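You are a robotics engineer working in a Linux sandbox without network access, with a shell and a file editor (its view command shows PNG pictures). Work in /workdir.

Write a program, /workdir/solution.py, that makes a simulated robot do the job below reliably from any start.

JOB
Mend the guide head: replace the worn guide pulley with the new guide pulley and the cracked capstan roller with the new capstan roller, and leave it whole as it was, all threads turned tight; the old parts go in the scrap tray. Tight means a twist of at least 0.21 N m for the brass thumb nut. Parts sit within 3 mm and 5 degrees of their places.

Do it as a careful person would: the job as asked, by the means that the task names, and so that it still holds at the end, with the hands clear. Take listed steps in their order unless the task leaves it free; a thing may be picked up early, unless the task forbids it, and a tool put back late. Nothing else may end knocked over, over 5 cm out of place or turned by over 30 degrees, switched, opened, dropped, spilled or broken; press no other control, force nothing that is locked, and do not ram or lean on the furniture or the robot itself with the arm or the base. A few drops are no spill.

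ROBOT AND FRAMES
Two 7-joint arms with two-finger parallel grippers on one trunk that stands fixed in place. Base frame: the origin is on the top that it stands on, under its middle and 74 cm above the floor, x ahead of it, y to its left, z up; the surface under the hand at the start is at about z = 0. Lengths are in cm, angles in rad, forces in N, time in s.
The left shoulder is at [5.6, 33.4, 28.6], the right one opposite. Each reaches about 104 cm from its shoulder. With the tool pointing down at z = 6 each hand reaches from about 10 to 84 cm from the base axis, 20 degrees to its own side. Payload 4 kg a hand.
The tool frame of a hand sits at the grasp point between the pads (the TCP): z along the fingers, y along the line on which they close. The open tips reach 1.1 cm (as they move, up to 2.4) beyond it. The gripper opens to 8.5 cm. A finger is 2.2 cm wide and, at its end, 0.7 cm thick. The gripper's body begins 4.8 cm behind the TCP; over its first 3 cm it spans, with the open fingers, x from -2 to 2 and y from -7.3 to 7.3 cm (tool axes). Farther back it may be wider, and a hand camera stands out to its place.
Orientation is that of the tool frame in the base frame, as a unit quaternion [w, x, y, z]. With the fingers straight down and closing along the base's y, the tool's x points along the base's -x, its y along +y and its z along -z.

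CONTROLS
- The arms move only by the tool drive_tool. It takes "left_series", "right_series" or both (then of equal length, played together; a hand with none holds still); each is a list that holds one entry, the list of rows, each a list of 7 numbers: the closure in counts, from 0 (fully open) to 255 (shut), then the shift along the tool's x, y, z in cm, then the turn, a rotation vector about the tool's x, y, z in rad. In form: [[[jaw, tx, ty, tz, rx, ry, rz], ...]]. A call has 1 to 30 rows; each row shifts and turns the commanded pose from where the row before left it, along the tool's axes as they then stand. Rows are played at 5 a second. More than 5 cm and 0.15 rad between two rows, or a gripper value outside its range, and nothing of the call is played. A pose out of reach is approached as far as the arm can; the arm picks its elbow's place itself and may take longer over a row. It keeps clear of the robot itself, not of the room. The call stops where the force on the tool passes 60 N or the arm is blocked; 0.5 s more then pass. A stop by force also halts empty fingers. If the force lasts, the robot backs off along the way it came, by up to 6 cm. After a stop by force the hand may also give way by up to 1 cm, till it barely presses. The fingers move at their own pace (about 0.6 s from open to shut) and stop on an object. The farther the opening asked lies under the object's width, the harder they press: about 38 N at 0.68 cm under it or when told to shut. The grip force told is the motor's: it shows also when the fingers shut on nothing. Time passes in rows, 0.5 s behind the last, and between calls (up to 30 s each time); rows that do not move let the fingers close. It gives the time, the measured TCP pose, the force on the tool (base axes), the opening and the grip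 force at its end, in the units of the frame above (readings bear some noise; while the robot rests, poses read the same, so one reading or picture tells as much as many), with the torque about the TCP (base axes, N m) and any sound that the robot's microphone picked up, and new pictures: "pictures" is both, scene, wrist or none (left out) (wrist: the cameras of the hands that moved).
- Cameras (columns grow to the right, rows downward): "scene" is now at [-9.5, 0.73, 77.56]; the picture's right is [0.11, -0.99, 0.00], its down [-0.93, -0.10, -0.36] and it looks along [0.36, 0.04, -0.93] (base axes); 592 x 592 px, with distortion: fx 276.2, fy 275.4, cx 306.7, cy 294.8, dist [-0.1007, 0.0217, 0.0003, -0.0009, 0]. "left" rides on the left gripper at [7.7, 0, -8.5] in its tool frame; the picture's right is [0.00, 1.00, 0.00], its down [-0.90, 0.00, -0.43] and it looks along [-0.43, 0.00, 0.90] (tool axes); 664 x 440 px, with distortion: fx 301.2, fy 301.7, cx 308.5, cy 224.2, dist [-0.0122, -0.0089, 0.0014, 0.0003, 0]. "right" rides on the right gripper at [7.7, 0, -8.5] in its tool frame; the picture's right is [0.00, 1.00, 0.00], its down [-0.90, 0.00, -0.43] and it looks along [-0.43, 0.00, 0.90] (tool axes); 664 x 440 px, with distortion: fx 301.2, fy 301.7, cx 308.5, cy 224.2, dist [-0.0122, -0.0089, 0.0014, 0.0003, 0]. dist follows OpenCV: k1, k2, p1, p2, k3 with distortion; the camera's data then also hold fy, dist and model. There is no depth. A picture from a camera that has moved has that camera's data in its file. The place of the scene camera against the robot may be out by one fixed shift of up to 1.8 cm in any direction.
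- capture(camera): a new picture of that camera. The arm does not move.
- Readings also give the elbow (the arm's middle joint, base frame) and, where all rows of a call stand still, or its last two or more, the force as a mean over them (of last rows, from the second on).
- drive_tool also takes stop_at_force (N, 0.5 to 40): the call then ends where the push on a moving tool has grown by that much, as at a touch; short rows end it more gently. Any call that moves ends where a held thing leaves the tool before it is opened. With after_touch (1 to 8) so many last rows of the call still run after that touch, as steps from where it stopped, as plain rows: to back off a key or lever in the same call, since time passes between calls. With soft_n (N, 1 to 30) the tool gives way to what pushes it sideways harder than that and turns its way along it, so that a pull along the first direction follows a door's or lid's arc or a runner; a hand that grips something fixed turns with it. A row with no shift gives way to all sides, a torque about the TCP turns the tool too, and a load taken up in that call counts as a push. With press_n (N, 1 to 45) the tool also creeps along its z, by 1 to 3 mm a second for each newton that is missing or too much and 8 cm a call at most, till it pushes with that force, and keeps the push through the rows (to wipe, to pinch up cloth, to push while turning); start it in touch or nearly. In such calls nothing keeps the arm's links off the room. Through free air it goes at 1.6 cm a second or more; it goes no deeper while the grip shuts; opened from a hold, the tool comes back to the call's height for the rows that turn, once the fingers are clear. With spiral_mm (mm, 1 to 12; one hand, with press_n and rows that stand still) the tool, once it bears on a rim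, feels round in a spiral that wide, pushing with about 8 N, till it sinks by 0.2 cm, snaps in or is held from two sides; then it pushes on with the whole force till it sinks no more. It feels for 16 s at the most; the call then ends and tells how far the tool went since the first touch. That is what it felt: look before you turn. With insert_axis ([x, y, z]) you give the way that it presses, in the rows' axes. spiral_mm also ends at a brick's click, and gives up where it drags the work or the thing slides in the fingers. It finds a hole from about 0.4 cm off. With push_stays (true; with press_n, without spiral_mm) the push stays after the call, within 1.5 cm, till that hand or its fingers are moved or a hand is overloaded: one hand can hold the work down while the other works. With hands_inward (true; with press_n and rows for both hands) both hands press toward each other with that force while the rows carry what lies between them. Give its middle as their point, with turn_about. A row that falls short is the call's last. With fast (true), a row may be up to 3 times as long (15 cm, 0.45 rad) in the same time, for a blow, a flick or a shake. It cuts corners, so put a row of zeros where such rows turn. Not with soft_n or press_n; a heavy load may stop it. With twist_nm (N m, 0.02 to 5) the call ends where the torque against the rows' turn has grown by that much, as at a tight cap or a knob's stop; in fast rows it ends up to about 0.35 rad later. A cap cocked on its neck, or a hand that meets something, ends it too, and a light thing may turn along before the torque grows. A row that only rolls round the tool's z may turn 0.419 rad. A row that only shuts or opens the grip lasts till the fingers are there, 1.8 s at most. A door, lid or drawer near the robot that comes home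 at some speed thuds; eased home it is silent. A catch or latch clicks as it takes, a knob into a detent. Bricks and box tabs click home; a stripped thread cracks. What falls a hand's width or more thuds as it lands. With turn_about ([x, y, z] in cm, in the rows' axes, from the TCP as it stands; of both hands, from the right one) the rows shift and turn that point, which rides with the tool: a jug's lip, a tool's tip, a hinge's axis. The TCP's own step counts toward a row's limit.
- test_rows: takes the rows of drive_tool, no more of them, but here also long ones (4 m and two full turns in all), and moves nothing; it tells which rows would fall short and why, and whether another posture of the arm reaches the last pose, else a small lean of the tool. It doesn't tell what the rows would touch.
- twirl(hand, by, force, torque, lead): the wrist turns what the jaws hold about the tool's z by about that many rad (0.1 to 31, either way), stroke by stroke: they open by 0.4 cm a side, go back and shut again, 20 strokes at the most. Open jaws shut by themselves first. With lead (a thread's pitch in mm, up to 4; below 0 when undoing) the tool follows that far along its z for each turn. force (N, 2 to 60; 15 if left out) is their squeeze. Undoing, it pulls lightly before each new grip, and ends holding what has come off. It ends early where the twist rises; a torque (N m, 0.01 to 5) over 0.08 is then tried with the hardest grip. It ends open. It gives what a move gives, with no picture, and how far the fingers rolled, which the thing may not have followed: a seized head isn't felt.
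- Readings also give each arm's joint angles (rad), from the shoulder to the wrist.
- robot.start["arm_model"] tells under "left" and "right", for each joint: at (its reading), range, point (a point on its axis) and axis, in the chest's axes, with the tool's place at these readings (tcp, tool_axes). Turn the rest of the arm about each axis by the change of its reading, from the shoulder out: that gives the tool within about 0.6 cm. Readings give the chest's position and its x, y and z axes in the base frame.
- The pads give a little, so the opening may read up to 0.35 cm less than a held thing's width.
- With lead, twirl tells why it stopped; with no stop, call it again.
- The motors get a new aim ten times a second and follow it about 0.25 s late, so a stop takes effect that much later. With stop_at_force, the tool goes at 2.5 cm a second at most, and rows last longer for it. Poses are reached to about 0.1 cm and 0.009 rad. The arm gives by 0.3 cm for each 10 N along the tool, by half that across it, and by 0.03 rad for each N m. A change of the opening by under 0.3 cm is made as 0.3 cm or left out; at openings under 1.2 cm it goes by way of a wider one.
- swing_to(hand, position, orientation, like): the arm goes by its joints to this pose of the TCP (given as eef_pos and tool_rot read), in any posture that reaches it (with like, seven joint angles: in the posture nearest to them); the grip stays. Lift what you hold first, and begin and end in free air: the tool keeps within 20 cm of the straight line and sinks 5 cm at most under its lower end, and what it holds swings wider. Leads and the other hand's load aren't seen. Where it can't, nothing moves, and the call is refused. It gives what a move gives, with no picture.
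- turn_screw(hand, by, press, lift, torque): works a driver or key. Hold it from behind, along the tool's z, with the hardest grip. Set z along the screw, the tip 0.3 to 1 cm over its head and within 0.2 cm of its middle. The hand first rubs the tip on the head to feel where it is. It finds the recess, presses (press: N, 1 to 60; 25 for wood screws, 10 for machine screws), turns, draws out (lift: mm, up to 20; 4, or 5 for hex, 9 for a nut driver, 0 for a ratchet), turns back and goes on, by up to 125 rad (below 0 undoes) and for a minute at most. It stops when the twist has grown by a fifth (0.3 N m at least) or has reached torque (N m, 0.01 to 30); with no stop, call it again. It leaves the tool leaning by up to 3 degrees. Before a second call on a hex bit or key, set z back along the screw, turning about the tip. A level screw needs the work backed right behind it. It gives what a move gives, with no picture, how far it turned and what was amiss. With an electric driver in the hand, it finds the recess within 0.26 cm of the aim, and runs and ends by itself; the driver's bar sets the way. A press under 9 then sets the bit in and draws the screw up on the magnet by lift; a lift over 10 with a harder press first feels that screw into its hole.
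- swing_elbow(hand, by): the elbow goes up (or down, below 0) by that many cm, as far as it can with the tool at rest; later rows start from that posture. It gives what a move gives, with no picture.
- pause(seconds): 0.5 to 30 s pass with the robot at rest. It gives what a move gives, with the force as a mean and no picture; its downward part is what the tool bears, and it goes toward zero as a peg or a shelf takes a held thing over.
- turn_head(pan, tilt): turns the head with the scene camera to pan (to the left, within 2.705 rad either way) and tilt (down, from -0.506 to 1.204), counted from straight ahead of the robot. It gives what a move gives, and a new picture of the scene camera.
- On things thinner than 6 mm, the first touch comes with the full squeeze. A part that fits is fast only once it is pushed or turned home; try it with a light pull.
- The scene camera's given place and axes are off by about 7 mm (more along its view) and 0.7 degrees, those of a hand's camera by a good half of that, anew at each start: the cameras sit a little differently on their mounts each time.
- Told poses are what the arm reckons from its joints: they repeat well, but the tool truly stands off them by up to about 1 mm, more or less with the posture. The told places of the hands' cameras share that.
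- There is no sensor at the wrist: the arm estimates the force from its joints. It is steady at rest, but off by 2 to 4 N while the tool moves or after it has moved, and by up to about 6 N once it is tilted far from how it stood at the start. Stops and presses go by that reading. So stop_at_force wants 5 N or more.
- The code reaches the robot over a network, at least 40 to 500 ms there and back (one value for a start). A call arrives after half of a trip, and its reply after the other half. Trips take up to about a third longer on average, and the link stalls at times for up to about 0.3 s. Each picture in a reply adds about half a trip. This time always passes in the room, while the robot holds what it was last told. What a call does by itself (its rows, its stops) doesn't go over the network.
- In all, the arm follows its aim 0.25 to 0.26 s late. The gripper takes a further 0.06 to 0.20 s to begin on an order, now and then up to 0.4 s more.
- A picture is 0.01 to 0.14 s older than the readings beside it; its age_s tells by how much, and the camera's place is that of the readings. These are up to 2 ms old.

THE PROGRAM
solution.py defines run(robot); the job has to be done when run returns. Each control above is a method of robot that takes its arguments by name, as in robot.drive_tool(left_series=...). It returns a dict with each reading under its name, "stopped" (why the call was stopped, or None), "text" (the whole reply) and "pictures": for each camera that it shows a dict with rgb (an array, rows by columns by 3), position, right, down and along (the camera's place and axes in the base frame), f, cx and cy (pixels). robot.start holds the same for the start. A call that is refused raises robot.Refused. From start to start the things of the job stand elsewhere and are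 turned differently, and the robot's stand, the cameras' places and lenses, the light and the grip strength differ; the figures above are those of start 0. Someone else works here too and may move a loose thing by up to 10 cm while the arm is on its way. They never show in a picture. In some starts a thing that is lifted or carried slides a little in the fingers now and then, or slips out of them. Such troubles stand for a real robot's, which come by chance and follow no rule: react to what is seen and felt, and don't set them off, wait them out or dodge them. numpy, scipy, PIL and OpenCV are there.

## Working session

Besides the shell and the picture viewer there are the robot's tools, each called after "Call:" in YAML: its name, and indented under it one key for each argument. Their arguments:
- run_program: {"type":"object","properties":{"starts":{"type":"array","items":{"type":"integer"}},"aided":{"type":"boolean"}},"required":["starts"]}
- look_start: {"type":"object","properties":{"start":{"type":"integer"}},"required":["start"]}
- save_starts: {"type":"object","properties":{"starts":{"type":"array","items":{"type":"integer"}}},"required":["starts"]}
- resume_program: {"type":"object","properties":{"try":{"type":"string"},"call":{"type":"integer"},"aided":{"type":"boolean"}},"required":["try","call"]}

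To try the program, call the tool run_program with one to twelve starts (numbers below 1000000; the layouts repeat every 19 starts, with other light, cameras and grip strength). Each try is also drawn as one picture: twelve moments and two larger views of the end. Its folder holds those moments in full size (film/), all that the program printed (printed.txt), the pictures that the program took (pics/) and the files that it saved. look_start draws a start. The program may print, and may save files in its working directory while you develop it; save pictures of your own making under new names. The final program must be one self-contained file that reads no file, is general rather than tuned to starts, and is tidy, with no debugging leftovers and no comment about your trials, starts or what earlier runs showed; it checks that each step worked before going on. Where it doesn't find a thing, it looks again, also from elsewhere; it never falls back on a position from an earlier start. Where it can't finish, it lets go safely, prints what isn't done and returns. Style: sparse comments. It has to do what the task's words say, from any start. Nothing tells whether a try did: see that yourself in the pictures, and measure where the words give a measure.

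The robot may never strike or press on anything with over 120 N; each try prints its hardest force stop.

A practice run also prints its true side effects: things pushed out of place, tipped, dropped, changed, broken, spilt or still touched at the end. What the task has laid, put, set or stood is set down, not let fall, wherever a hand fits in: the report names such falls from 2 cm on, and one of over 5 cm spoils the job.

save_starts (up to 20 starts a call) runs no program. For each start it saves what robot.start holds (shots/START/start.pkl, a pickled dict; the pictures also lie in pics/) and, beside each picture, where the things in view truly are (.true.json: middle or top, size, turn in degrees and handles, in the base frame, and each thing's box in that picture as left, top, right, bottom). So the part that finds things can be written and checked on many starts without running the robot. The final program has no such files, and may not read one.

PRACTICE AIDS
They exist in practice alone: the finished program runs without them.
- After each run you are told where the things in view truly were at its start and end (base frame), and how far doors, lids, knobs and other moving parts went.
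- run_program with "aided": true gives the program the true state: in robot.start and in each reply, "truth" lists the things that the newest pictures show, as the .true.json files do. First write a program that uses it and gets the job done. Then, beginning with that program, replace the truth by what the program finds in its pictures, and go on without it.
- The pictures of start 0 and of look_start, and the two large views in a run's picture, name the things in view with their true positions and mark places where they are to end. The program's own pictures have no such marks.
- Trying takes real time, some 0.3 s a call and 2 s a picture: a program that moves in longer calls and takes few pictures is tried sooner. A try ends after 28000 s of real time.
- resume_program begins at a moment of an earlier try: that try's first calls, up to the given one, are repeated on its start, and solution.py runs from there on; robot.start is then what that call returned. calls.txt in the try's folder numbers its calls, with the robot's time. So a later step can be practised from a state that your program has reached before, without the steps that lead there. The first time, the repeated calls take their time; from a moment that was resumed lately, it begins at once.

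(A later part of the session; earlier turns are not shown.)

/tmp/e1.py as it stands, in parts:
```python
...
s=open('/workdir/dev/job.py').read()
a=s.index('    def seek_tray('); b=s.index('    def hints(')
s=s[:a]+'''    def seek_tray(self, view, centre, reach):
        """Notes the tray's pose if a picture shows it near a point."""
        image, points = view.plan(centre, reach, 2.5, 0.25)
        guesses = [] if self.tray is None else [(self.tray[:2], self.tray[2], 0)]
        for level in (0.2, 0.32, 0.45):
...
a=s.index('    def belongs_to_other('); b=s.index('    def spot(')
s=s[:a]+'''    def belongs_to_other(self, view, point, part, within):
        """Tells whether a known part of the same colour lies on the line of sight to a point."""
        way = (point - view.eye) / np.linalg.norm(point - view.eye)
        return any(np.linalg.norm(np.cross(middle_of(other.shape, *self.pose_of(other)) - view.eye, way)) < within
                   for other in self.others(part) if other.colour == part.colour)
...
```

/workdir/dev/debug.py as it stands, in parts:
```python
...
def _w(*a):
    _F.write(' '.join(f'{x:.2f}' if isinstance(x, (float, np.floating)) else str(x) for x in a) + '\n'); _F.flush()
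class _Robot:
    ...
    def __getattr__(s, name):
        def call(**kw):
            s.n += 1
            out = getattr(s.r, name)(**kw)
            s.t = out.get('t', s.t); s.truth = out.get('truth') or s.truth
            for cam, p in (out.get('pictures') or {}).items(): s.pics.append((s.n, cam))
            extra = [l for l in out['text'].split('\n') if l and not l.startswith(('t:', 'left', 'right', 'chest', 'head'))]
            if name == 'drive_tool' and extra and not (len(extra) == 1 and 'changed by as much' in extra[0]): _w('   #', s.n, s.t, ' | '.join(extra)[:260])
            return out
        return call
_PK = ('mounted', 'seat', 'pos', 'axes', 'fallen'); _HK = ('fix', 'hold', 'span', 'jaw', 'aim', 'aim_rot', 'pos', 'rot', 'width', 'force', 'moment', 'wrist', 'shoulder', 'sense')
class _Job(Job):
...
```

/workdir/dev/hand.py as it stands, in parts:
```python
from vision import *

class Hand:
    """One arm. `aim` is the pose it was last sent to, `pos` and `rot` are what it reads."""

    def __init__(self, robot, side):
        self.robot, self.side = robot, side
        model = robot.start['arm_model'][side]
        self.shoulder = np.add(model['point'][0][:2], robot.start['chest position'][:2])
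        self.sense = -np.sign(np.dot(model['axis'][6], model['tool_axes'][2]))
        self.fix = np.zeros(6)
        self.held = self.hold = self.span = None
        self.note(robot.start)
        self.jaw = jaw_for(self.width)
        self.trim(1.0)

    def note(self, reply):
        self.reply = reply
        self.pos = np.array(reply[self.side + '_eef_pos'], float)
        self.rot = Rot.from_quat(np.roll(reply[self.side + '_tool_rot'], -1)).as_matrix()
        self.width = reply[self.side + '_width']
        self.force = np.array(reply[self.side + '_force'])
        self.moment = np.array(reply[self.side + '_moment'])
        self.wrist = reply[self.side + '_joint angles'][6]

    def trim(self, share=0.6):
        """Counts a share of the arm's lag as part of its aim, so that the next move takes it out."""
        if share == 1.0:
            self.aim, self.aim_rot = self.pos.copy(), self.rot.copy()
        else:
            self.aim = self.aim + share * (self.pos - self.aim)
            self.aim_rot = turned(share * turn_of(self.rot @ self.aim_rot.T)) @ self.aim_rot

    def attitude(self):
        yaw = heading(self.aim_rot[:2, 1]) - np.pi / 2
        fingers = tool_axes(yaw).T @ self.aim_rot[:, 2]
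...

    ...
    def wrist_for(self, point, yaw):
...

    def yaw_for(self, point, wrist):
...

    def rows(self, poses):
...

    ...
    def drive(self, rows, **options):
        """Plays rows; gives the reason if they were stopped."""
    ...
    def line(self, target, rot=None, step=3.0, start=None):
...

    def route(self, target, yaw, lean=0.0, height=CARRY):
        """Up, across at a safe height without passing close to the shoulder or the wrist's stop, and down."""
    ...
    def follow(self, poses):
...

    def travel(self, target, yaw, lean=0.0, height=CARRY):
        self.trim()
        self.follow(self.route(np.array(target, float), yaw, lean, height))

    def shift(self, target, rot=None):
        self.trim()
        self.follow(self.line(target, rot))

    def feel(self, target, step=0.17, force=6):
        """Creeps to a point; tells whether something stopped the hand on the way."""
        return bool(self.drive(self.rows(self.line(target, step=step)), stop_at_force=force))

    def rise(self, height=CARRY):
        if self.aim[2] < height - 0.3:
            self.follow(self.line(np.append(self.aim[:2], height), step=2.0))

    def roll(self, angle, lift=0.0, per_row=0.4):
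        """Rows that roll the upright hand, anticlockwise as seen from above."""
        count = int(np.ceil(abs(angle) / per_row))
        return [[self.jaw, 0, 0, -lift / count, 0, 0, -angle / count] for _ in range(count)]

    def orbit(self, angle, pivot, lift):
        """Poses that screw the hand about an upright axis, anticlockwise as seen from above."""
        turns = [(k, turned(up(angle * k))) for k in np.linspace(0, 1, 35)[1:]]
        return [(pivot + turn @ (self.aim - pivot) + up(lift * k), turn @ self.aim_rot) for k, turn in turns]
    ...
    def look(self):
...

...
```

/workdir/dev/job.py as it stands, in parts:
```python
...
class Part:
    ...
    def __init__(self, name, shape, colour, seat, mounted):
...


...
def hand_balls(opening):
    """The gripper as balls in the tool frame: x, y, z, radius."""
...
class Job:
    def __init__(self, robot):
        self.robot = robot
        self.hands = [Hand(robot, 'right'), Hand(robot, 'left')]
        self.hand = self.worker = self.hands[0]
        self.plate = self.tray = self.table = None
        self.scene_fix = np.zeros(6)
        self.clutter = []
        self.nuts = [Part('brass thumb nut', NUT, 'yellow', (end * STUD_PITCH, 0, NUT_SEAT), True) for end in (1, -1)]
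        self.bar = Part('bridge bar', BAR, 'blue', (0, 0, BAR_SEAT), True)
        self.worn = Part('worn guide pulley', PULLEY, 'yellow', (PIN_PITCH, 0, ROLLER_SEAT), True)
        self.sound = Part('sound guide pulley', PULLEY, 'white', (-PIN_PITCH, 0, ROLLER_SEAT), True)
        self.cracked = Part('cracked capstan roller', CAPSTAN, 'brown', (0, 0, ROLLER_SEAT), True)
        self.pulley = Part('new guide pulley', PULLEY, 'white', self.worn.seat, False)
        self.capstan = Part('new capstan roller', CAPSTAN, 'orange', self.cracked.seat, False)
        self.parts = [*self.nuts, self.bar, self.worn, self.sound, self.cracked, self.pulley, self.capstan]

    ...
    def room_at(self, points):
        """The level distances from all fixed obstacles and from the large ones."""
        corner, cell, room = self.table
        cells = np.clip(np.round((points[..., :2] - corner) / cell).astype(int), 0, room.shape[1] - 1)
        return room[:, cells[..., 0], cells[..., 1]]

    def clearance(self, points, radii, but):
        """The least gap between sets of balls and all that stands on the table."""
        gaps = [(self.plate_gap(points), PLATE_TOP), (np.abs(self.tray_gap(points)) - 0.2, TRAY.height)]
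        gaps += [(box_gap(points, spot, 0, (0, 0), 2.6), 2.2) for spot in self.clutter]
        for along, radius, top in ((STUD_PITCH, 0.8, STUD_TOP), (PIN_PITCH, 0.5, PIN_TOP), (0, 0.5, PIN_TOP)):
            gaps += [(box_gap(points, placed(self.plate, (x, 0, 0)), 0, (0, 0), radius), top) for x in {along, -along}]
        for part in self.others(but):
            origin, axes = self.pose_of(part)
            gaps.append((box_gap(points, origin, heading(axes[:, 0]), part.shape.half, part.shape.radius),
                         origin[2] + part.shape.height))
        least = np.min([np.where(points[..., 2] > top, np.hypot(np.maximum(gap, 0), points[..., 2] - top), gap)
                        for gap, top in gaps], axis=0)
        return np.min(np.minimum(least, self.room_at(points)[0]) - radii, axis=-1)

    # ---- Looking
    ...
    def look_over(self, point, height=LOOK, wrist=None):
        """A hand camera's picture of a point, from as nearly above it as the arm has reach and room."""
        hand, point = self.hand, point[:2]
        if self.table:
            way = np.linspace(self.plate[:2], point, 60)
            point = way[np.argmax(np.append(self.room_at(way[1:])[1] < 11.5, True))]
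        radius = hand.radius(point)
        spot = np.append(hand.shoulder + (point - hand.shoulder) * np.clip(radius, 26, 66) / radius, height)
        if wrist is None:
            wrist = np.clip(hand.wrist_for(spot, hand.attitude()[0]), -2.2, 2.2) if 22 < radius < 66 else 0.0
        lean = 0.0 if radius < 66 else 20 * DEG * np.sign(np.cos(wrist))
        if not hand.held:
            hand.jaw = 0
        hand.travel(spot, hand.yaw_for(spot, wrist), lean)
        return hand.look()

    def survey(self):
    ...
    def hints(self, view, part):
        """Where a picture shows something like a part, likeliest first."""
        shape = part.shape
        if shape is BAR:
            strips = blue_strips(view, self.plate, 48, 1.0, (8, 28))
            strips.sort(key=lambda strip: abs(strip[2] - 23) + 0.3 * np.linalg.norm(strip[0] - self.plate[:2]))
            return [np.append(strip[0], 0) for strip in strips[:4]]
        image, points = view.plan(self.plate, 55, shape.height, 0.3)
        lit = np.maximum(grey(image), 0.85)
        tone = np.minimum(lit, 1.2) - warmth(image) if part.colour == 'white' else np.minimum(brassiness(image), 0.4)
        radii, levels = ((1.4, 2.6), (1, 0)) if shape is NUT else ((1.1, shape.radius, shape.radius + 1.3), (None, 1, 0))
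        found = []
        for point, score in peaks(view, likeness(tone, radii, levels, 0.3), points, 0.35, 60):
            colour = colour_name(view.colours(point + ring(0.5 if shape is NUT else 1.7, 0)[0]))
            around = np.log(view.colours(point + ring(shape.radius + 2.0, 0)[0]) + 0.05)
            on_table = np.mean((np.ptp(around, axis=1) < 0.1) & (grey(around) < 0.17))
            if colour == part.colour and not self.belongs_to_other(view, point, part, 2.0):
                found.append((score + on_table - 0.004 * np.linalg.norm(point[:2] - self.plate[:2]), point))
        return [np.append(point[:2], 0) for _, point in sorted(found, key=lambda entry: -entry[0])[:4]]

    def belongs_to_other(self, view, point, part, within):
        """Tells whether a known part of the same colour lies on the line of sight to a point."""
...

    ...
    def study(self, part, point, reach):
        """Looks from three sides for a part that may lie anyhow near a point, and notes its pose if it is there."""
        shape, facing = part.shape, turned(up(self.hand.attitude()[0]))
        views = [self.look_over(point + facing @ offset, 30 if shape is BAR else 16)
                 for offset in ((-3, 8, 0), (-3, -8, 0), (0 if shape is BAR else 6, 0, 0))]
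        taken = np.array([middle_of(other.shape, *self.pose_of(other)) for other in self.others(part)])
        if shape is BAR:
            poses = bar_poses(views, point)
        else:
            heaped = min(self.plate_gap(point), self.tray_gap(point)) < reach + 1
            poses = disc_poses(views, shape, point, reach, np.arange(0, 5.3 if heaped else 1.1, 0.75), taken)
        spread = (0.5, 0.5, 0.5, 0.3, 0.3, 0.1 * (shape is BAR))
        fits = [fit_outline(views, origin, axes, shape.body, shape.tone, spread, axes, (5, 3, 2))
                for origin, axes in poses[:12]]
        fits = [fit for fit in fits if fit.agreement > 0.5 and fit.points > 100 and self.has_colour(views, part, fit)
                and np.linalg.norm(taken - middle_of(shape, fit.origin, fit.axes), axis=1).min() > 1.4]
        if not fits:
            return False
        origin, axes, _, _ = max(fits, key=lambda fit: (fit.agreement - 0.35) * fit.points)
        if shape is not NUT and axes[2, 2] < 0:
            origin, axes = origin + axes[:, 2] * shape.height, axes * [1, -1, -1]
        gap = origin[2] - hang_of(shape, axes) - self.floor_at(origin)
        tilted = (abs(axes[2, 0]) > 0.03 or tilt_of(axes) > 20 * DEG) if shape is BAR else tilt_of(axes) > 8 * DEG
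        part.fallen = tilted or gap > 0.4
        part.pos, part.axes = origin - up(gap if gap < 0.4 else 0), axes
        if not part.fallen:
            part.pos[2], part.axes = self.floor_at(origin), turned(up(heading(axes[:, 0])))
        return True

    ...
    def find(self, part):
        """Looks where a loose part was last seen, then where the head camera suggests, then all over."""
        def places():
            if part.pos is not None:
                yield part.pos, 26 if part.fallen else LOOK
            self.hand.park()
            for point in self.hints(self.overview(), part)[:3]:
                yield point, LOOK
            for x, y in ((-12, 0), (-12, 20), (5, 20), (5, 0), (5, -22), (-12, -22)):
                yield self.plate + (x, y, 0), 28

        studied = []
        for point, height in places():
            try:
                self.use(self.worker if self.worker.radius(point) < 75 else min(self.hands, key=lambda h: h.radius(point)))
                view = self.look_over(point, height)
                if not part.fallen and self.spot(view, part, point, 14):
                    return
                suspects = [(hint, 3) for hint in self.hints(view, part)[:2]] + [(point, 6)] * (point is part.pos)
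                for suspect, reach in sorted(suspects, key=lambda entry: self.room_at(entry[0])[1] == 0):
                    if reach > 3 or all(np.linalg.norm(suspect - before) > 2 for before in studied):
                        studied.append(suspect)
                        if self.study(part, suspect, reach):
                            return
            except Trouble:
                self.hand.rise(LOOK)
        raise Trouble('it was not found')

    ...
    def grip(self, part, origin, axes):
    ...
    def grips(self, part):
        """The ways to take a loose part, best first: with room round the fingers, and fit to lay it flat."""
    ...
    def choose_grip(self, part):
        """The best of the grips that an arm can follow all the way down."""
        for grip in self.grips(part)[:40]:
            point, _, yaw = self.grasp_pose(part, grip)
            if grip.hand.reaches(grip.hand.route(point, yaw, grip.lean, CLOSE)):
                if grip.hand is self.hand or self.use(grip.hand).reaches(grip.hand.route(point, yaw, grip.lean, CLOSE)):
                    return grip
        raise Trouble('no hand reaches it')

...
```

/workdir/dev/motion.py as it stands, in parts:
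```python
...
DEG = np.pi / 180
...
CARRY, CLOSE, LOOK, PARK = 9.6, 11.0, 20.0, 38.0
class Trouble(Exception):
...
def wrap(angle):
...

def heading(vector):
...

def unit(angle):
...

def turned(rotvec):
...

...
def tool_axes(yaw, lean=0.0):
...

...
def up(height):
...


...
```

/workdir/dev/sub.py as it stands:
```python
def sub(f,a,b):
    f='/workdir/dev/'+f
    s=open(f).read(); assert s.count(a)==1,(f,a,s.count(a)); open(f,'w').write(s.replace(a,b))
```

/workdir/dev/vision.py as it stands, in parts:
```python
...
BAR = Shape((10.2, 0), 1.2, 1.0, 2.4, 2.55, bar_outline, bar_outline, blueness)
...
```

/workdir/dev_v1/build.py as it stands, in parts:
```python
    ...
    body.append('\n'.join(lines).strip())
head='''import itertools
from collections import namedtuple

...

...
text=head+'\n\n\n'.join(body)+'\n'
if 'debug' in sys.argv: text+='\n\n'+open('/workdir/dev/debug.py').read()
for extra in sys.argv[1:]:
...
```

Call:
resume_program:
  try: "022_start22"
  call: 550
  aided: true

```text
start 22: the program ran to its end; ended at 1198 s after 2 calls; force stops 0; side effects: none; picture: runs/024_start22/film.png
truly, at the start (base frame, cm): guide pulley middle [30.5, 20.8, 2.3], turned -90.0 degrees; capstan roller middle [18.2, -4.0, 1.1], turned -36.0 degrees; guide pulley middle [18.1, -12.5, 1.1], turned -146.0 degrees; bridge bar middle [30.5, 15.0, 4.1], turned -90.0 degrees; brass thumb nut middle [30.5, 25.0, 5.3], turned -90.0 degrees; brass thumb nut middle [30.5, 5.0, 5.3], turned -90.0 degrees; worn guide pulley middle [30.5, 9.2, 2.3], turned -90.0 degrees; cracked capstan roller middle [30.5, 15.0, 2.3], turned -90.0 degrees; scrap tray top [31.0, 39.0, 0.4], turned -90.0 degrees; leaflet middle [55.7, 12.3, 13.3], turned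 -78.0 degrees; clamp knob middle [34.0, 61.5, 1.0], turned 0.0 degrees; guide head plate middle [30.5, 15.0, 2.7], turned -90.0 degrees; unpolished connector middle [24.0, 57.1, 3.6], turned -90.0 degrees; unpolished connector middle [24.0, 60.3, 3.6], turned -90.0 degrees; unpolished connector middle [24.0, 63.5, 3.6], turned -90.0 degrees; unpolished connector middle [24.0, 66.7, 3.6], turned -90.0 degrees
truly, at the end (base frame, cm): guide pulley middle [31.0, 20.9, 2.3], turned -90.0 degrees; capstan roller middle [18.2, -4.0, 1.1], turned -36.0 degrees; guide pulley middle [18.1, -12.5, 1.1], turned -146.0 degrees; bridge bar middle [32.0, -12.0, 0.5], turned -60.0 degrees; brass thumb nut middle [17.0, 14.9, 0.8], turned -4.0 degrees; brass thumb nut middle [36.1, 6.9, 1.3], turned -13.0 degrees; worn guide pulley middle [28.3, 36.9, 1.5], turned -90.0 degrees; cracked capstan roller middle [31.0, 15.1, 2.3], turned -110.0 degrees; scrap tray top [31.0, 39.0, 0.4], turned -90.0 degrees; unpolished connector middle [24.0, 60.3, 3.6], turned -90.0 degrees; unpolished connector middle [24.0, 63.5, 3.6], turned -90.0 degrees; unpolished connector middle [24.0, 57.1, 3.6], turned -90.0 degrees; unpolished connector middle [24.0, 66.7, 3.6], turned -90.0 degrees; unpolished connector middle [24.0, 69.9, 3.6], turned -90.0 degrees; clamp knob middle [34.0, 61.5, 1.0], turned 0.0 degrees; brass collar middle [34.0, 70.5, 0.6], turned 0.0 degrees
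start [ 30.91 -49.3   37.9 ] q [ 0.39  0.89  2.34  1.69  2.46 -2.05 -3.06] elbow [37.09, -21.9, 54.69] yaw 80.91689692371521 model -1.1502629199456997
refused -32 30 38 -2 it found no way there; nothing moved 0.433361291885376
84, 1.223, -0.024, 1.592, -1.976]
right_elbow: [17.61, -40.09, 68.39]
chest position: [-0.02, 0.0, 28.59]
chest axes: [[1.0, 0.0, 0.0], [0.0, 1.0, 0.0], [0.0, 0.0, 1.0]]
head pan, tilt: [0.002, 1.201]
swing (-32, 45, 38, -2) [ 44.17 -56.84  38.04] q [-0.51  0.33  0.08  1.22 -0.02  1.59 -1.98] elbow [17.61, -40.09, 68.39] yaw 33.35449215942476 model -2.001389162926131
```

```bash
cd /workdir; cat > /tmp/e.py <<'E'
import sys; sys.path.insert(0,'/workdir/dev')
from sub import sub
sub('hand.py','''    def __init__(self, robot, side):
        self.robot, self.side = robot, side
''','''    def __init__(self, robot, side, room_for):
        self.robot, self.side, self.room_for = robot, side, room_for
''')
sub('hand.py','''        self.wrist = reply[self.side + '_joint angles'][6]
''','''        self.joints = reply[self.side + '_joint angles']
        self.wrist = self.joints[6]
''')
sub('hand.py','''        self.fix = np.zeros(6)
''','''        self.swivel = np.sign(model['axis'][0][2])
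        self.fix = np.zeros(6)
''')
sub('hand.py','''    def travel(self, target, yaw, lean=0.0, height=CARRY):
        self.trim()
        self.follow(self.route(np.array(target, float), yaw, lean, height))
''','''    def travel(self, target, yaw, lean=0.0, height=CARRY):
        """Follows a route; an empty hand passes high over large things on the way."""
        if not self.held and (abs(self.joints[2]) > 2.0 or self.joints[5] < 0.2):
            self.untwist()
        self.trim()
        poses = self.route(target, yaw, lean, height)
        rooms = [self.room_for(*pose) for pose in poses]
        if not self.held and min(rooms) < min(0, rooms[0], rooms[-1]) - 0.5:
            poses = self.route(target, yaw, lean, PARK)
        self.follow(poses)

    def untwist(self):
        """Leaning far can leave the elbow or the wrist turned over; this swings the arm back, high up."""
        self.drive(self.rows(self.line(np.append(self.aim[:2], PARK))))
        azimuth = heading(self.pos[:2] - self.shoulder)
        for radius, wrist in itertools.product((45, 55, 38), (np.clip(self.wrist, -2, 2), 0.0)):
            spot = np.append(self.shoulder + radius * unit(azimuth), PARK)
            turn = np.roll(Rot.from_matrix(tool_axes(self.yaw_for(spot, wrist))).as_quat(), 1)
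            with contextlib.suppress(self.robot.Refused):
                self.note(self.robot.swing_to(hand=self.side, position=spot.tolist(), orientation=turn.tolist(),
                                              like=[float(self.swivel * azimuth), 0.3, 0, 1.3, 0, 1.5, float(wrist)]))
                break
        self.trim(1.0)
''')
sub('hand.py','from vision import *','import contextlib\nfrom vision import *')
sub('build.py',"head='''import itertools","head='''import contextlib\nimport itertools")
sub('job.py',"[Hand(robot, 'right'), Hand(robot, 'left')]","[Hand(robot, side, self.room_for) for side in ('right', 'left')]")
sub('job.py','''        corner, cell, room = self.table
''','''        if not self.table:
            return np.full((2, *np.shape(points)[:-1]), np.inf)
        corner, cell, room = self.table
''')
sub('job.py','''    def clearance(self, points, radii, but):
''','''    def room_for(self, pos, rot):
        """The gap between an open hand and the large obstacles, which it clears at parking height."""
        balls = hand_balls(8.5)
        return np.min(self.room_at(pos + balls[:, :3] @ rot.T)[1] - balls[:, 3]) if pos[2] < PARK - 5 else np.inf

    def clearance(self, points, radii, but):
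''')
sub('job.py','''        return np.min(np.minimum(least, self.room_at(points)[0]) - radii, axis=-1)
''','''        small, large = self.room_at(points)
        return np.min(np.minimum(np.minimum(least, large) - radii, np.maximum(small - radii, -0.5)), axis=-1)
''')
sub('job.py','''        hand, point = self.hand, point[:2]
        if self.table:
            way = np.linspace(self.plate[:2], point, 60)
            point = way[np.argmax(np.append(self.room_at(way[1:])[1] < 11.5, True))]
        radius = hand.radius(point)
        spot = np.append(hand.shoulder + (point - hand.shoulder) * np.clip(radius, 26, 66) / radius, height)
        if wrist is None:
            wrist = np.clip(hand.wrist_for(spot, hand.attitude()[0]), -2.2, 2.2) if 22 < radius < 66 else 0.0
        lean = 0.0 if radius < 66 else 20 * DEG * np.sign(np.cos(wrist))
        if not hand.held:
            hand.jaw = 0
        hand.travel(spot, hand.yaw_for(spot, wrist), lean)
        return hand.look()
''','''        hand, radius = self.hand, self.hand.radius(point)
        spot = np.append(hand.shoulder + (point[:2] - hand.shoulder) * np.clip(radius, 26, 66) / radius, height)
        if wrist is None:
            wrist = np.clip(hand.wrist_for(spot, hand.attitude()[0]), -2.2, 2.2) if 22 < radius < 66 else 0.0
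        yaw, lean = hand.yaw_for(spot, wrist), 0.0 if radius < 66 else 20 * DEG * np.sign(np.cos(wrist))
        if self.room_for(spot, tool_axes(yaw, lean)) > 0:
            return self.look_from(spot, yaw, lean)
        return self.look_from(*min(self.stands(point, height), default=(np.append(spot[:2], PARK), yaw),
                                   key=lambda stand: np.linalg.norm(stand[0] - spot) + abs(wrap(stand[1] - yaw))))

    def look_from(self, spot, yaw, lean=0.0):
        if not self.hand.held:
            self.hand.jaw = 0
        self.hand.travel(spot, yaw, lean)
        return self.hand.look()

    def stands(self, point, height):
        """Places round a point, as (spot, yaw), where the hand has the reach and the room to face it."""
        hand, found = self.hand, []
        for yaw in hand.yaw_for(point, np.linspace(-2.5, 2.5, 13)):
            spots = [np.append(point[:2] - back * unit(yaw), height) for back in (3, 7, 11)]
            found += [(spot, yaw) for spot in spots if 25 < hand.radius(spot) < 68
                      and abs(hand.wrist_for(spot, yaw)) < 2.55 and self.room_for(spot, tool_axes(yaw)) > 0][:1]
        return found

    def look_round(self, point, height):
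        """Pictures of a point from three sides that lie far apart."""
        stands = next((found for z in (height, PARK) if len(found := self.stands(point, z)) > 2), None)
        if not stands:
            raise Trouble('it lies out of sight')
        three = max(itertools.combinations(stands, 3),
                    key=lambda three: min(abs(wrap(a[1] - b[1])) for a, b in itertools.combinations(three, 2)))
        return [self.look_from(*stand) for stand in three[::1 if self.hand.wrist < 0 else -1]]
''')
sub('job.py','''        shape, facing = part.shape, turned(up(self.hand.attitude()[0]))
        views = [self.look_over(point + facing @ offset, 30 if shape is BAR else 16)
                 for offset in ((-3, 8, 0), (-3, -8, 0), (0 if shape is BAR else 6, 0, 0))]
''','''        shape = part.shape
        views = self.look_round(point, 30 if shape is BAR else CLOSE + reach / 2)
''')
sub('job.py','''            if colour == part.colour and not self.belongs_to_other(view, point, part, 2.0):
''','''            if colour == part.colour and self.room_at(point)[1] > 0 and not self.belongs_to_other(view, point, part, 2.0):
''')
sub('job.py','''                for suspect, reach in sorted(suspects, key=lambda entry: self.room_at(entry[0])[1] == 0):
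''','''                for suspect, reach in sorted(suspects, key=lambda entry: self.room_at(entry[0])[0] == 0):
''')
sub('job.py','''        for grip in self.grips(part)[:40]:
''','''        for grip in [grip for grip in self.grips(part) if grip.room > -0.8][:40]:
''')
sub('debug.py',"'wrist', 'shoulder', 'sense')","'wrist', 'shoulder', 'sense', 'joints')")
sub('debug.py',"            extra = [l for","            q = out.get('right_joint angles')\n            if name == 'swing_to' or q and (abs(q[2]) > 1.8 or q[5] < 0.4): _w('   !', s.n, name, q, out.get('right_eef_pos'))\n            extra = [l for")
E
python3 /tmp/e.py; python3 dev/build.py debug; dev/py dev/lint.py; python3 --version; cat dev/py
```

```text
undefined {}
unknown attrs set()
unused ['_PK']
long [232, 411, 929, 946, 952, 968, 974, 1029, 1185, 1384, 1401, 1410, 1438, 1439, 1587, 1591, 1599, 1600, 1601, 1604, 1612, 1613, 1619, 1620, 1631, 1635, 1637, 1638, 1642, 1644]
Python 3.13.15
#!/bin/sh
cd /workdir; PYTHONPATH=/workdir/dev:$PYTHONPATH exec python3 "$@"
```

Call:
run_program:
  starts: [39,42,44,45,46,48,49,50]
  aided: true

```text
start 39: the program ran to its end; ended at 961 s after 521 calls; force stops 0; side effects: none; picture: runs/025_start39/film.png
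truly, at the start (base frame, cm): guide pulley middle [30.5, 15.8, 2.3], turned -90.0 degrees; capstan roller middle [28.2, -24.4, 1.1], turned -176.0 degrees; guide pulley middle [16.7, -15.9, 1.1], turned 55.0 degrees; bridge bar middle [30.5, 10.0, 4.1], turned -90.0 degrees; brass thumb nut middle [30.5, 20.0, 5.3], turned -90.0 degrees; brass thumb nut middle [30.5, 0.0, 5.3], turned -90.0 degrees; worn guide pulley middle [30.5, 4.2, 2.3], turned -90.0 degrees; cracked capstan roller middle [30.5, 10.0, 2.3], turned -90.0 degrees; scrap tray top [31.0, 34.0, 0.4], turned -90.0 degrees; leaflet middle [60.5, 2.3, 13.3], turned -78.0 degrees; clamp knob middle [34.0, 56.5, 1.0], turned 0.0 degrees; guide head plate middle [30.5, 10.0, 2.7], turned -90.0 degrees; brass collar middle [34.0, 65.5, 0.6], turned 0.0 degrees; leaflet middle [56.9, 80.0, 13.3], turned -90.0 degrees; unpolished connector middle [24.0, 52.1, 3.6], turned -90.0 degrees; unpolished connector middle [24.0, 55.3, 3.6], turned -90.0 degrees
truly, at the end (base frame, cm): guide pulley middle [30.6, 15.6, 2.3], turned -90.0 degrees; capstan roller middle [30.6, 9.8, 2.3], turned -175.0 degrees; guide pulley middle [30.7, 4.0, 2.3], turned 85.0 degrees; bridge bar middle [30.6, 9.8, 4.1], turned -89.0 degrees; brass thumb nut middle [30.5, 19.8, 5.3], turned 76.0 degrees; brass thumb nut middle [30.7, -0.2, 5.3], turned 60.0 degrees; worn guide pulley middle [28.4, 31.8, 1.5], turned -90.0 degrees; cracked capstan roller middle [33.7, 36.3, 1.5], turned -90.0 degrees; scrap tray top [31.0, 34.0, 0.4], turned -90.0 degrees; unpolished connector middle [24.0, 61.7, 3.6], turned -90.0 degrees; unpolished connector middle [24.0, 58.5, 3.6], turned -90.0 degrees; unpolished connector middle [24.0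, 55.3, 3.6], turned -90.0 degrees; unpolished connector middle [24.0, 52.1, 3.6], turned -90.0 degrees; clamp knob middle [34.0, 56.5, 1.0], turned 0.0 degrees; brass collar middle [34.0, 65.5, 0.6], turned 0.0 degrees; eight-way polishing jig middle [30.5, 80.0, 5.6], turned -90.0 degrees
mount new capstan roller: it slipped out of the fingers
The guide head is mended.

start 42: the program ran to its end; ended at 1771 s after 980 calls; force stops 0; side effects: none; picture: runs/025_start42/film.png
truly, at the start (base frame, cm): guide pulley middle [25.5, 20.8, 2.3], turned -90.0 degrees; capstan roller middle [27.7, -3.4, 1.1], turned 33.0 degrees; guide pulley middle [13.4, 6.1, 1.1], turned 121.0 degrees; bridge bar middle [25.5, 15.0, 4.1], turned -90.0 degrees; brass thumb nut middle [25.5, 25.0, 5.3], turned -90.0 degrees; brass thumb nut middle [25.5, 5.0, 5.3], turned -90.0 degrees; worn guide pulley middle [25.5, 9.2, 2.3], turned -90.0 degrees; cracked capstan roller middle [25.5, 15.0, 2.3], turned -90.0 degrees; scrap tray top [26.0, 39.0, 0.4], turned -90.0 degrees; guide head plate middle [25.5, 15.0, 2.7], turned -90.0 degrees; clamp knob middle [29.0, 61.5, 1.0], turned 0.0 degrees; leaflet middle [55.0, 24.3, 13.3], turned -82.0 degrees; scrap tray middle [26.0, 39.0, 1.8], turned -90.0 degrees; brass collar middle [29.0, 70.5, 0.6], turned 0.0 degrees; unpolished connector middle [19.0, 69.9, 3.6], turned -90.0 degrees; leaflet middle [51.9, 85.0, 13.3], turned -90.0 degrees
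truly, at the end (base frame, cm): guide pulley middle [25.3, 20.6, 2.3], turned -91.0 degrees; capstan roller middle [25.3, 14.8, 2.3], turned 32.0 degrees; guide pulley middle [25.2, 9.0, 2.3], turned -173.0 degrees; bridge bar middle [25.3, 14.8, 4.1], turned -90.0 degrees; brass thumb nut middle [25.4, 24.8, 5.3], turned 81.0 degrees; brass thumb nut middle [25.2, 4.8, 5.3], turned 69.0 degrees; worn guide pulley middle [23.2, 36.9, 1.5], turned -90.0 degrees; cracked capstan roller middle [28.6, 41.1, 1.5], turned -89.0 degrees; scrap tray top [26.0, 39.0, 0.4], turned -90.0 degrees; unpolished connector middle [19.0, 60.3, 3.6], turned -90.0 degrees; unpolished connector middle [19.0, 63.5, 3.6], turned -90.0 degrees; unpolished connector middle [19.0, 57.1, 3.6], turned -90.0 degrees; clamp knob middle [29.0, 61.5, 1.0], turned 0.0 degrees; unpolished connector middle [19.0, 66.7, 3.6], turned -90.0 degrees; unpolished connector middle [19.0, 69.9, 3.6], turned -90.0 degrees; brass collar middle [29.0, 70.5, 0.6], turned 0.0 degrees
mount new guide pulley: it does not sit squarely in the fingers
mount new guide pulley: it does not sit squarely in the fingers
mount new guide pulley: it does not sit squarely in the fingers
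mount new guide pulley: it does not sit squarely in the fingers
mount new guide pulley: it does not sit squarely in the fingers
mount new guide pulley: it slipped out of the fingers
mount bridge bar: it slipped out of the fingers
mount bridge bar: it slipped out of the fingers
The guide head is mended.

start 44: the program ran to its end; ended at 811 s after 413 calls; force stops 0; side effects: none; picture: runs/025_start44/film.png
truly, at the start (base frame, cm): guide pulley middle [25.5, -4.2, 2.3], turned -90.0 degrees; capstan roller middle [22.6, -31.2, 1.1], turned -156.0 degrees; guide pulley middle [15.2, -1.3, 1.1], turned -133.0 degrees; bridge bar middle [25.5, -10.0, 4.1], turned -90.0 degrees; brass thumb nut middle [25.5, 0.0, 5.3], turned -90.0 degrees; brass thumb nut middle [25.5, -20.0, 5.3], turned -90.0 degrees; worn guide pulley middle [25.5, -15.8, 2.3], turned -90.0 degrees; cracked capstan roller middle [25.5, -10.0, 2.3], turned -90.0 degrees; scrap tray top [26.0, 14.0, 0.4], turned -90.0 degrees; leaflet middle [47.1, -21.0, 13.3], turned -98.0 degrees; scrap tray middle [26.0, 14.0, 1.8], turned -90.0 degrees; clamp knob middle [29.0, 36.5, 1.0], turned 0.0 degrees; unpolished connector middle [19.0, 32.1, 3.6], turned -90.0 degrees; guide head plate middle [25.5, -10.0, 2.7], turned -90.0 degrees; unpolished connector middle [19.0, 35.3, 3.6], turned -90.0 degrees
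truly, at the end (base frame, cm): guide pulley middle [25.4, -4.3, 2.3], turned -90.0 degrees; capstan roller middle [25.4, -10.2, 2.3], turned -111.0 degrees; guide pulley middle [25.3, -15.9, 2.3], turned -12.0 degrees; bridge bar middle [53.8, 9.4, 1.4], turned -30.0 degrees; brass thumb nut middle [11.7, 13.9, 0.8], turned -98.0 degrees; brass thumb nut middle [44.9, 14.1, 0.8], turned -16.0 degrees; worn guide pulley middle [23.2, 11.9, 1.5], turned -90.0 degrees; cracked capstan roller middle [28.6, 16.1, 1.5], turned -91.0 degrees; scrap tray top [26.0, 14.0, 0.4], turned -90.0 degrees; eight-way polishing jig middle [25.5, 60.0, 5.6], turned -90.0 degrees; leaflet middle [51.9, 60.0, 13.3], turned -90.0 degrees; brass collar middle [29.0, 45.5, 0.6], turned 0.0 degrees; star clamp middle [30.0, 77.0, 1.7], turned -80.0 degrees; unpolished connector middle [19.0, 41.7, 3.6], turned -90.0 degrees; unpolished connector middle [19.0, 38.5, 3.6], turned -90.0 degrees; unpolished connector middle [19.0, 84.7, 3.6], turned -90.0 degrees
mount bridge bar: it has been moved
mount bridge bar: it was not found
mount bridge bar: the arm fell short
mount bridge bar: the arm fell short
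mount bridge bar: the arm fell short
mount bridge bar: the arm fell short
mount bridge bar: the arm fell short
mount bridge bar: the arm fell short
Not done: refit the bridge bar; screw a thumb nut tight; screw a thumb nut tight; check the finished work

start 45: the program ran to its end; ended at 1085 s after 567 calls; force stops 0; side effects: none; picture: runs/025_start45/film.png
truly, at the start (base frame, cm): guide pulley middle [30.5, 0.8, 2.3], turned -90.0 degrees; capstan roller middle [23.6, -32.1, 1.1], turned 150.0 degrees; guide pulley middle [30.9, -21.9, 1.1], turned 121.0 degrees; bridge bar middle [30.5, -5.0, 4.1], turned -90.0 degrees; brass thumb nut middle [30.5, 5.0, 5.3], turned -90.0 degrees; brass thumb nut middle [30.5, -15.0, 5.3], turned -90.0 degrees; worn guide pulley middle [30.5, -10.8, 2.3], turned -90.0 degrees; cracked capstan roller middle [30.5, -5.0, 2.3], turned -90.0 degrees; scrap tray top [31.0, 19.0, 0.4], turned -90.0 degrees; leaflet middle [58.3, -13.0, 13.3], turned -97.0 degrees; scrap tray middle [31.0, 19.0, 1.8], turned -90.0 degrees; guide head plate middle [30.5, -5.0, 2.7], turned -90.0 degrees; unpolished connector middle [24.0, 37.1, 3.6], turned -90.0 degrees
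truly, at the end (base frame, cm): guide pulley middle [30.5, 0.6, 2.3], turned -91.0 degrees; capstan roller middle [30.4, -5.2, 2.3], turned -167.0 degrees; guide pulley middle [30.3, -11.0, 2.3], turned 112.0 degrees; bridge bar middle [30.4, -5.2, 4.1], turned -91.0 degrees; brass thumb nut middle [30.6, 4.8, 5.3], turned 66.0 degrees; brass thumb nut middle [30.3, -15.2, 5.3], turned 79.0 degrees; worn guide pulley middle [28.3, 16.8, 1.5], turned -90.0 degrees; cracked capstan roller middle [33.7, 21.1, 1.5], turned -92.0 degrees; scrap tray top [31.0, 19.0, 0.4], turned -90.0 degrees; eight-way polishing jig middle [30.5, 65.0, 5.6], turned -90.0 degrees; unpolished connector middle [24.0, 49.9, 3.6], turned -90.0 degrees; unpolished connector middle [24.0, 46.7, 3.6], turned -90.0 degrees; brass collar middle [34.0, 50.5, 0.6], turned 0.0 degrees; unpolished connector middle [24.0, 43.5, 3.6], turned -90.0 degrees; leaflet middle [56.9, 65.0, 13.3], turned -90.0 degrees; unpolished connector middle [24.0, 40.3, 3.6], turned -90.0 degrees
mount new guide pulley: it slipped out of the fingers
scrap cracked capstan roller: it slipped out of the fingers
scrap cracked capstan roller: it has been moved
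scrap cracked capstan roller: it has been moved
scrap cracked capstan roller: it has been moved
scrap cracked capstan roller: it has been moved
The guide head is mended.

start 46: the program ran to its end; ended at 947 s after 474 calls; force stops 0; side effects: none; picture: runs/025_start46/film.png
truly, at the start (base frame, cm): guide pulley middle [30.5, 10.8, 2.3], turned -90.0 degrees; capstan roller middle [17.3, -5.4, 1.1], turned -15.0 degrees; guide pulley middle [28.2, -21.8, 1.1], turned 12.0 degrees; bridge bar middle [30.5, 5.0, 4.1], turned -90.0 degrees; brass thumb nut middle [30.5, 15.0, 5.3], turned -90.0 degrees; brass thumb nut middle [30.5, -5.0, 5.3], turned -90.0 degrees; worn guide pulley middle [30.5, -0.8, 2.3], turned -90.0 degrees; cracked capstan roller middle [30.5, 5.0, 2.3], turned -90.0 degrees; scrap tray top [31.0, 29.0, 0.4], turned -90.0 degrees; leaflet middle [56.6, -2.5, 13.3], turned -83.0 degrees; guide head plate middle [30.5, 5.0, 2.7], turned -90.0 degrees; clamp knob middle [34.0, 51.5, 1.0], turned 0.0 degrees; scrap tray middle [31.0, 29.0, 1.8], turned -90.0 degrees; unpolished connector middle [24.0, 47.1, 3.6], turned -90.0 degrees; unpolished connector middle [24.0, 50.3, 3.6], turned -90.0 degrees; leaflet middle [56.9, 75.0, 13.3], turned -90.0 degrees
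truly, at the end (base frame, cm): guide pulley middle [30.3, 10.7, 2.3], turned -90.0 degrees; capstan roller middle [30.3, 4.9, 2.3], turned 89.0 degrees; guide pulley middle [30.3, -0.9, 2.3], turned 57.0 degrees; bridge bar middle [30.3, 5.0, 4.1], turned -90.0 degrees; brass thumb nut middle [30.3, 14.9, 5.3], turned 72.0 degrees; brass thumb nut middle [30.3, -5.1, 5.3], turned 55.0 degrees; worn guide pulley middle [28.4, 27.1, 1.5], turned -90.0 degrees; cracked capstan roller middle [33.8, 31.2, 1.5], turned -90.0 degrees; scrap tray top [31.0, 29.0, 0.4], turned -90.0 degrees; unpolished connector middle [24.0, 59.9, 3.6], turned -90.0 degrees; unpolished connector middle [24.0, 56.7, 3.6], turned -90.0 degrees; unpolished connector middle [24.0, 53.5, 3.6], turned -90.0 degrees; unpolished connector middle [24.0, 50.3, 3.6], turned -90.0 degrees; brass collar middle [34.0, 60.5, 0.6], turned 0.0 degrees; unpolished connector middle [24.0, 47.1, 3.6], turned -90.0 degrees; clamp knob middle [34.0, 51.5, 1.0], turned 0.0 degrees
mount new guide pulley: it has been moved
The guide head is mended.

start 48: the program ran to its end; ended at 996 s after 508 calls; force stops 0; side effects: none; picture: runs/025_start48/film.png
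truly, at the start (base frame, cm): guide pulley middle [25.5, 20.8, 2.3], turned -90.0 degrees; capstan roller middle [33.6, -7.5, 1.1], turned 23.0 degrees; guide pulley middle [15.6, 14.1, 1.1], turned 120.0 degrees; bridge bar middle [25.5, 15.0, 4.1], turned -90.0 degrees; brass thumb nut middle [25.5, 25.0, 5.3], turned -90.0 degrees; brass thumb nut middle [25.5, 5.0, 5.3], turned -90.0 degrees; worn guide pulley middle [25.5, 9.2, 2.3], turned -90.0 degrees; cracked capstan roller middle [25.5, 15.0, 2.3], turned -90.0 degrees; scrap tray top [26.0, 39.0, 0.4], turned -90.0 degrees; leaflet middle [53.4, 14.8, 13.3], turned -101.0 degrees; guide head plate middle [25.5, 15.0, 2.7], turned -90.0 degrees; clamp knob middle [29.0, 61.5, 1.0], turned 0.0 degrees; scrap tray middle [26.0, 39.0, 1.8], turned -90.0 degrees; brass collar middle [29.0, 70.5, 0.6], turned 0.0 degrees; leaflet middle [51.9, 85.0, 13.3], turned -90.0 degrees; unpolished connector middle [19.0, 66.7, 3.6], turned -90.0 degrees
truly, at the end (base frame, cm): guide pulley middle [25.2, 20.6, 2.3], turned -90.0 degrees; capstan roller middle [25.2, 14.8, 2.3], turned 23.0 degrees; guide pulley middle [25.1, 9.0, 2.3], turned -165.0 degrees; bridge bar middle [25.2, 14.9, 4.1], turned -90.0 degrees; brass thumb nut middle [25.2, 24.8, 5.3], turned 172.0 degrees; brass thumb nut middle [25.1, 4.8, 5.3], turned 68.0 degrees; worn guide pulley middle [23.2, 36.8, 1.5], turned -90.0 degrees; cracked capstan roller middle [28.7, 41.3, 1.5], turned -90.0 degrees; scrap tray top [26.0, 39.0, 0.4], turned -90.0 degrees; clamp knob middle [29.0, 61.5, 1.0], turned 0.0 degrees; brass collar middle [29.0, 70.5, 0.6], turned 0.0 degrees; scrap tray middle [26.0, 39.0, 1.8], turned -90.0 degrees; leaflet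 middle [51.9, 85.0, 13.3], turned -90.0 degrees
set_aside bridge bar: the arm fell short
set_aside bridge bar: the arm fell short
mount bridge bar: it has been moved
The guide head is mended.

start 49: the program ran to its end; ended at 794 s after 444 calls; force stops 0; side effects: none; picture: runs/025_start49/film.png
truly, at the start (base frame, cm): guide pulley middle [30.5, 10.8, 2.3], turned -90.0 degrees; capstan roller middle [20.6, -5.0, 1.1], turned 113.0 degrees; guide pulley middle [42.5, -7.1, 1.1], turned 138.0 degrees; bridge bar middle [30.5, 5.0, 4.1], turned -90.0 degrees; brass thumb nut middle [30.5, 15.0, 5.3], turned -90.0 degrees; brass thumb nut middle [30.5, -5.0, 5.3], turned -90.0 degrees; worn guide pulley middle [30.5, -0.8, 2.3], turned -90.0 degrees; cracked capstan roller middle [30.5, 5.0, 2.3], turned -90.0 degrees; scrap tray top [31.0, 29.0, 0.4], turned -90.0 degrees; leaflet middle [59.4, 4.1, 13.3], turned -87.0 degrees; guide head plate middle [30.5, 5.0, 2.7], turned -90.0 degrees; clamp knob middle [34.0, 51.5, 1.0], turned 0.0 degrees; leaflet middle [56.9, 75.0, 13.3], turned -90.0 degrees; brass collar middle [34.0, 60.5, 0.6], turned 0.0 degrees; scrap tray middle [31.0, 29.0, 1.8], turned -90.0 degrees; unpolished connector middle [24.0, 47.1, 3.6], turned -90.0 degrees
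truly, at the end (base frame, cm): guide pulley middle [30.6, 10.3, 2.3], turned -91.0 degrees; capstan roller middle [30.5, 4.5, 2.3], turned 169.0 degrees; guide pulley middle [30.3, -1.3, 2.3], turned 92.0 degrees; bridge bar middle [30.4, 4.5, 4.1], turned -91.0 degrees; brass thumb nut middle [30.6, 14.5, 5.3], turned 69.0 degrees; brass thumb nut middle [30.3, -5.5, 5.3], turned 57.0 degrees; worn guide pulley middle [28.3, 26.8, 1.5], turned -90.0 degrees; cracked capstan roller middle [33.8, 31.2, 1.5], turned -90.0 degrees; scrap tray top [31.0, 29.0, 0.4], turned -90.0 degrees; unpolished connector middle [24.0, 59.9, 3.6], turned -90.0 degrees; unpolished connector middle [24.0, 56.7, 3.6], turned -90.0 degrees; unpolished connector middle [24.0, 53.5, 3.6], turned -90.0 degrees; unpolished connector middle [24.0, 50.3, 3.6], turned -90.0 degrees; brass collar middle [34.0, 60.5, 0.6], turned 0.0 degrees; unpolished connector middle [24.0, 47.1, 3.6], turned -90.0 degrees; clamp knob middle [34.0, 51.5, 1.0], turned 0.0 degrees
The guide head is mended.

start 50: the program ran to its end; ended at 946 s after 435 calls; force stops 0; side effects: none; picture: runs/025_start50/film.png
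truly, at the start (base frame, cm): guide pulley middle [30.5, 20.8, 2.3], turned -90.0 degrees; capstan roller middle [41.2, 9.0, 1.1], turned 139.0 degrees; guide pulley middle [18.9, -1.2, 1.1], turned -128.0 degrees; bridge bar middle [30.5, 15.0, 4.1], turned -90.0 degrees; brass thumb nut middle [30.5, 25.0, 5.3], turned -90.0 degrees; brass thumb nut middle [30.5, 5.0, 5.3], turned -90.0 degrees; worn guide pulley middle [30.5, 9.2, 2.3], turned -90.0 degrees; cracked capstan roller middle [30.5, 15.0, 2.3], turned -90.0 degrees; scrap tray top [31.0, 39.0, 0.4], turned -90.0 degrees; leaflet middle [56.9, 8.7, 13.3], turned -89.0 degrees; clamp knob middle [34.0, 61.5, 1.0], turned 0.0 degrees; guide head plate middle [30.5, 15.0, 2.7], turned -90.0 degrees; unpolished connector middle [24.0, 57.1, 3.6], turned -90.0 degrees; unpolished connector middle [24.0, 60.3, 3.6], turned -90.0 degrees; unpolished connector middle [24.0, 63.5, 3.6], turned -90.0 degrees; unpolished connector middle [24.0, 66.7, 3.6], turned -90.0 degrees
truly, at the end (base frame, cm): guide pulley middle [30.5, 20.9, 2.3], turned -92.0 degrees; capstan roller middle [41.2, 9.0, 1.1], turned 139.0 degrees; guide pulley middle [30.4, 9.2, 2.3], turned -130.0 degrees; bridge bar middle [27.5, -11.9, 0.5], turned -90.0 degrees; brass thumb nut middle [16.9, 14.9, 0.8], turned 1.0 degrees; brass thumb nut middle [35.0, -2.8, 0.8], turned -14.0 degrees; worn guide pulley middle [28.3, 36.6, 1.5], turned -116.0 degrees; cracked capstan roller middle [33.0, 30.8, 2.6], turned 55.0 degrees; scrap tray top [30.9, 39.4, 0.4], turned -90.0 degrees; guide head plate middle [30.4, 15.0, 2.7], turned -90.0 degrees; scrap tray middle [30.9, 39.4, 1.8], turned -90.0 degrees; unpolished connector middle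 [24.0, 60.3, 3.6], turned -90.0 degrees; unpolished connector middle [24.0, 63.5, 3.6], turned -90.0 degrees; unpolished connector middle [24.0, 57.1, 3.6], turned -90.0 degrees; unpolished connector middle [24.0, 66.7, 3.6], turned -90.0 degrees; unpolished connector middle [24.0, 69.9, 3.6], turned -90.0 degrees
scrap worn guide pulley: it slipped out of the fingers
mount new guide pulley: it slipped out of the fingers
scrap cracked capstan roller: it slipped out of the fingers
scrap cracked capstan roller: it was not found
scrap cracked capstan roller: the arm fell short
scrap cracked capstan roller: the arm fell short
scrap cracked capstan roller: the arm fell short
scrap cracked capstan roller: the arm fell short
scrap cracked capstan roller: the arm fell short
scrap cracked capstan roller: the arm fell short
Not done: scrap the cracked capstan roller; fit the new capstan roller; refit the bridge bar; screw a thumb nut tight; screw a thumb nut tight; check the finished work
withdraw : the arm fell short
withdraw : the arm fell short
withdraw : the arm fell short
The hand could not be withdrawn.
```

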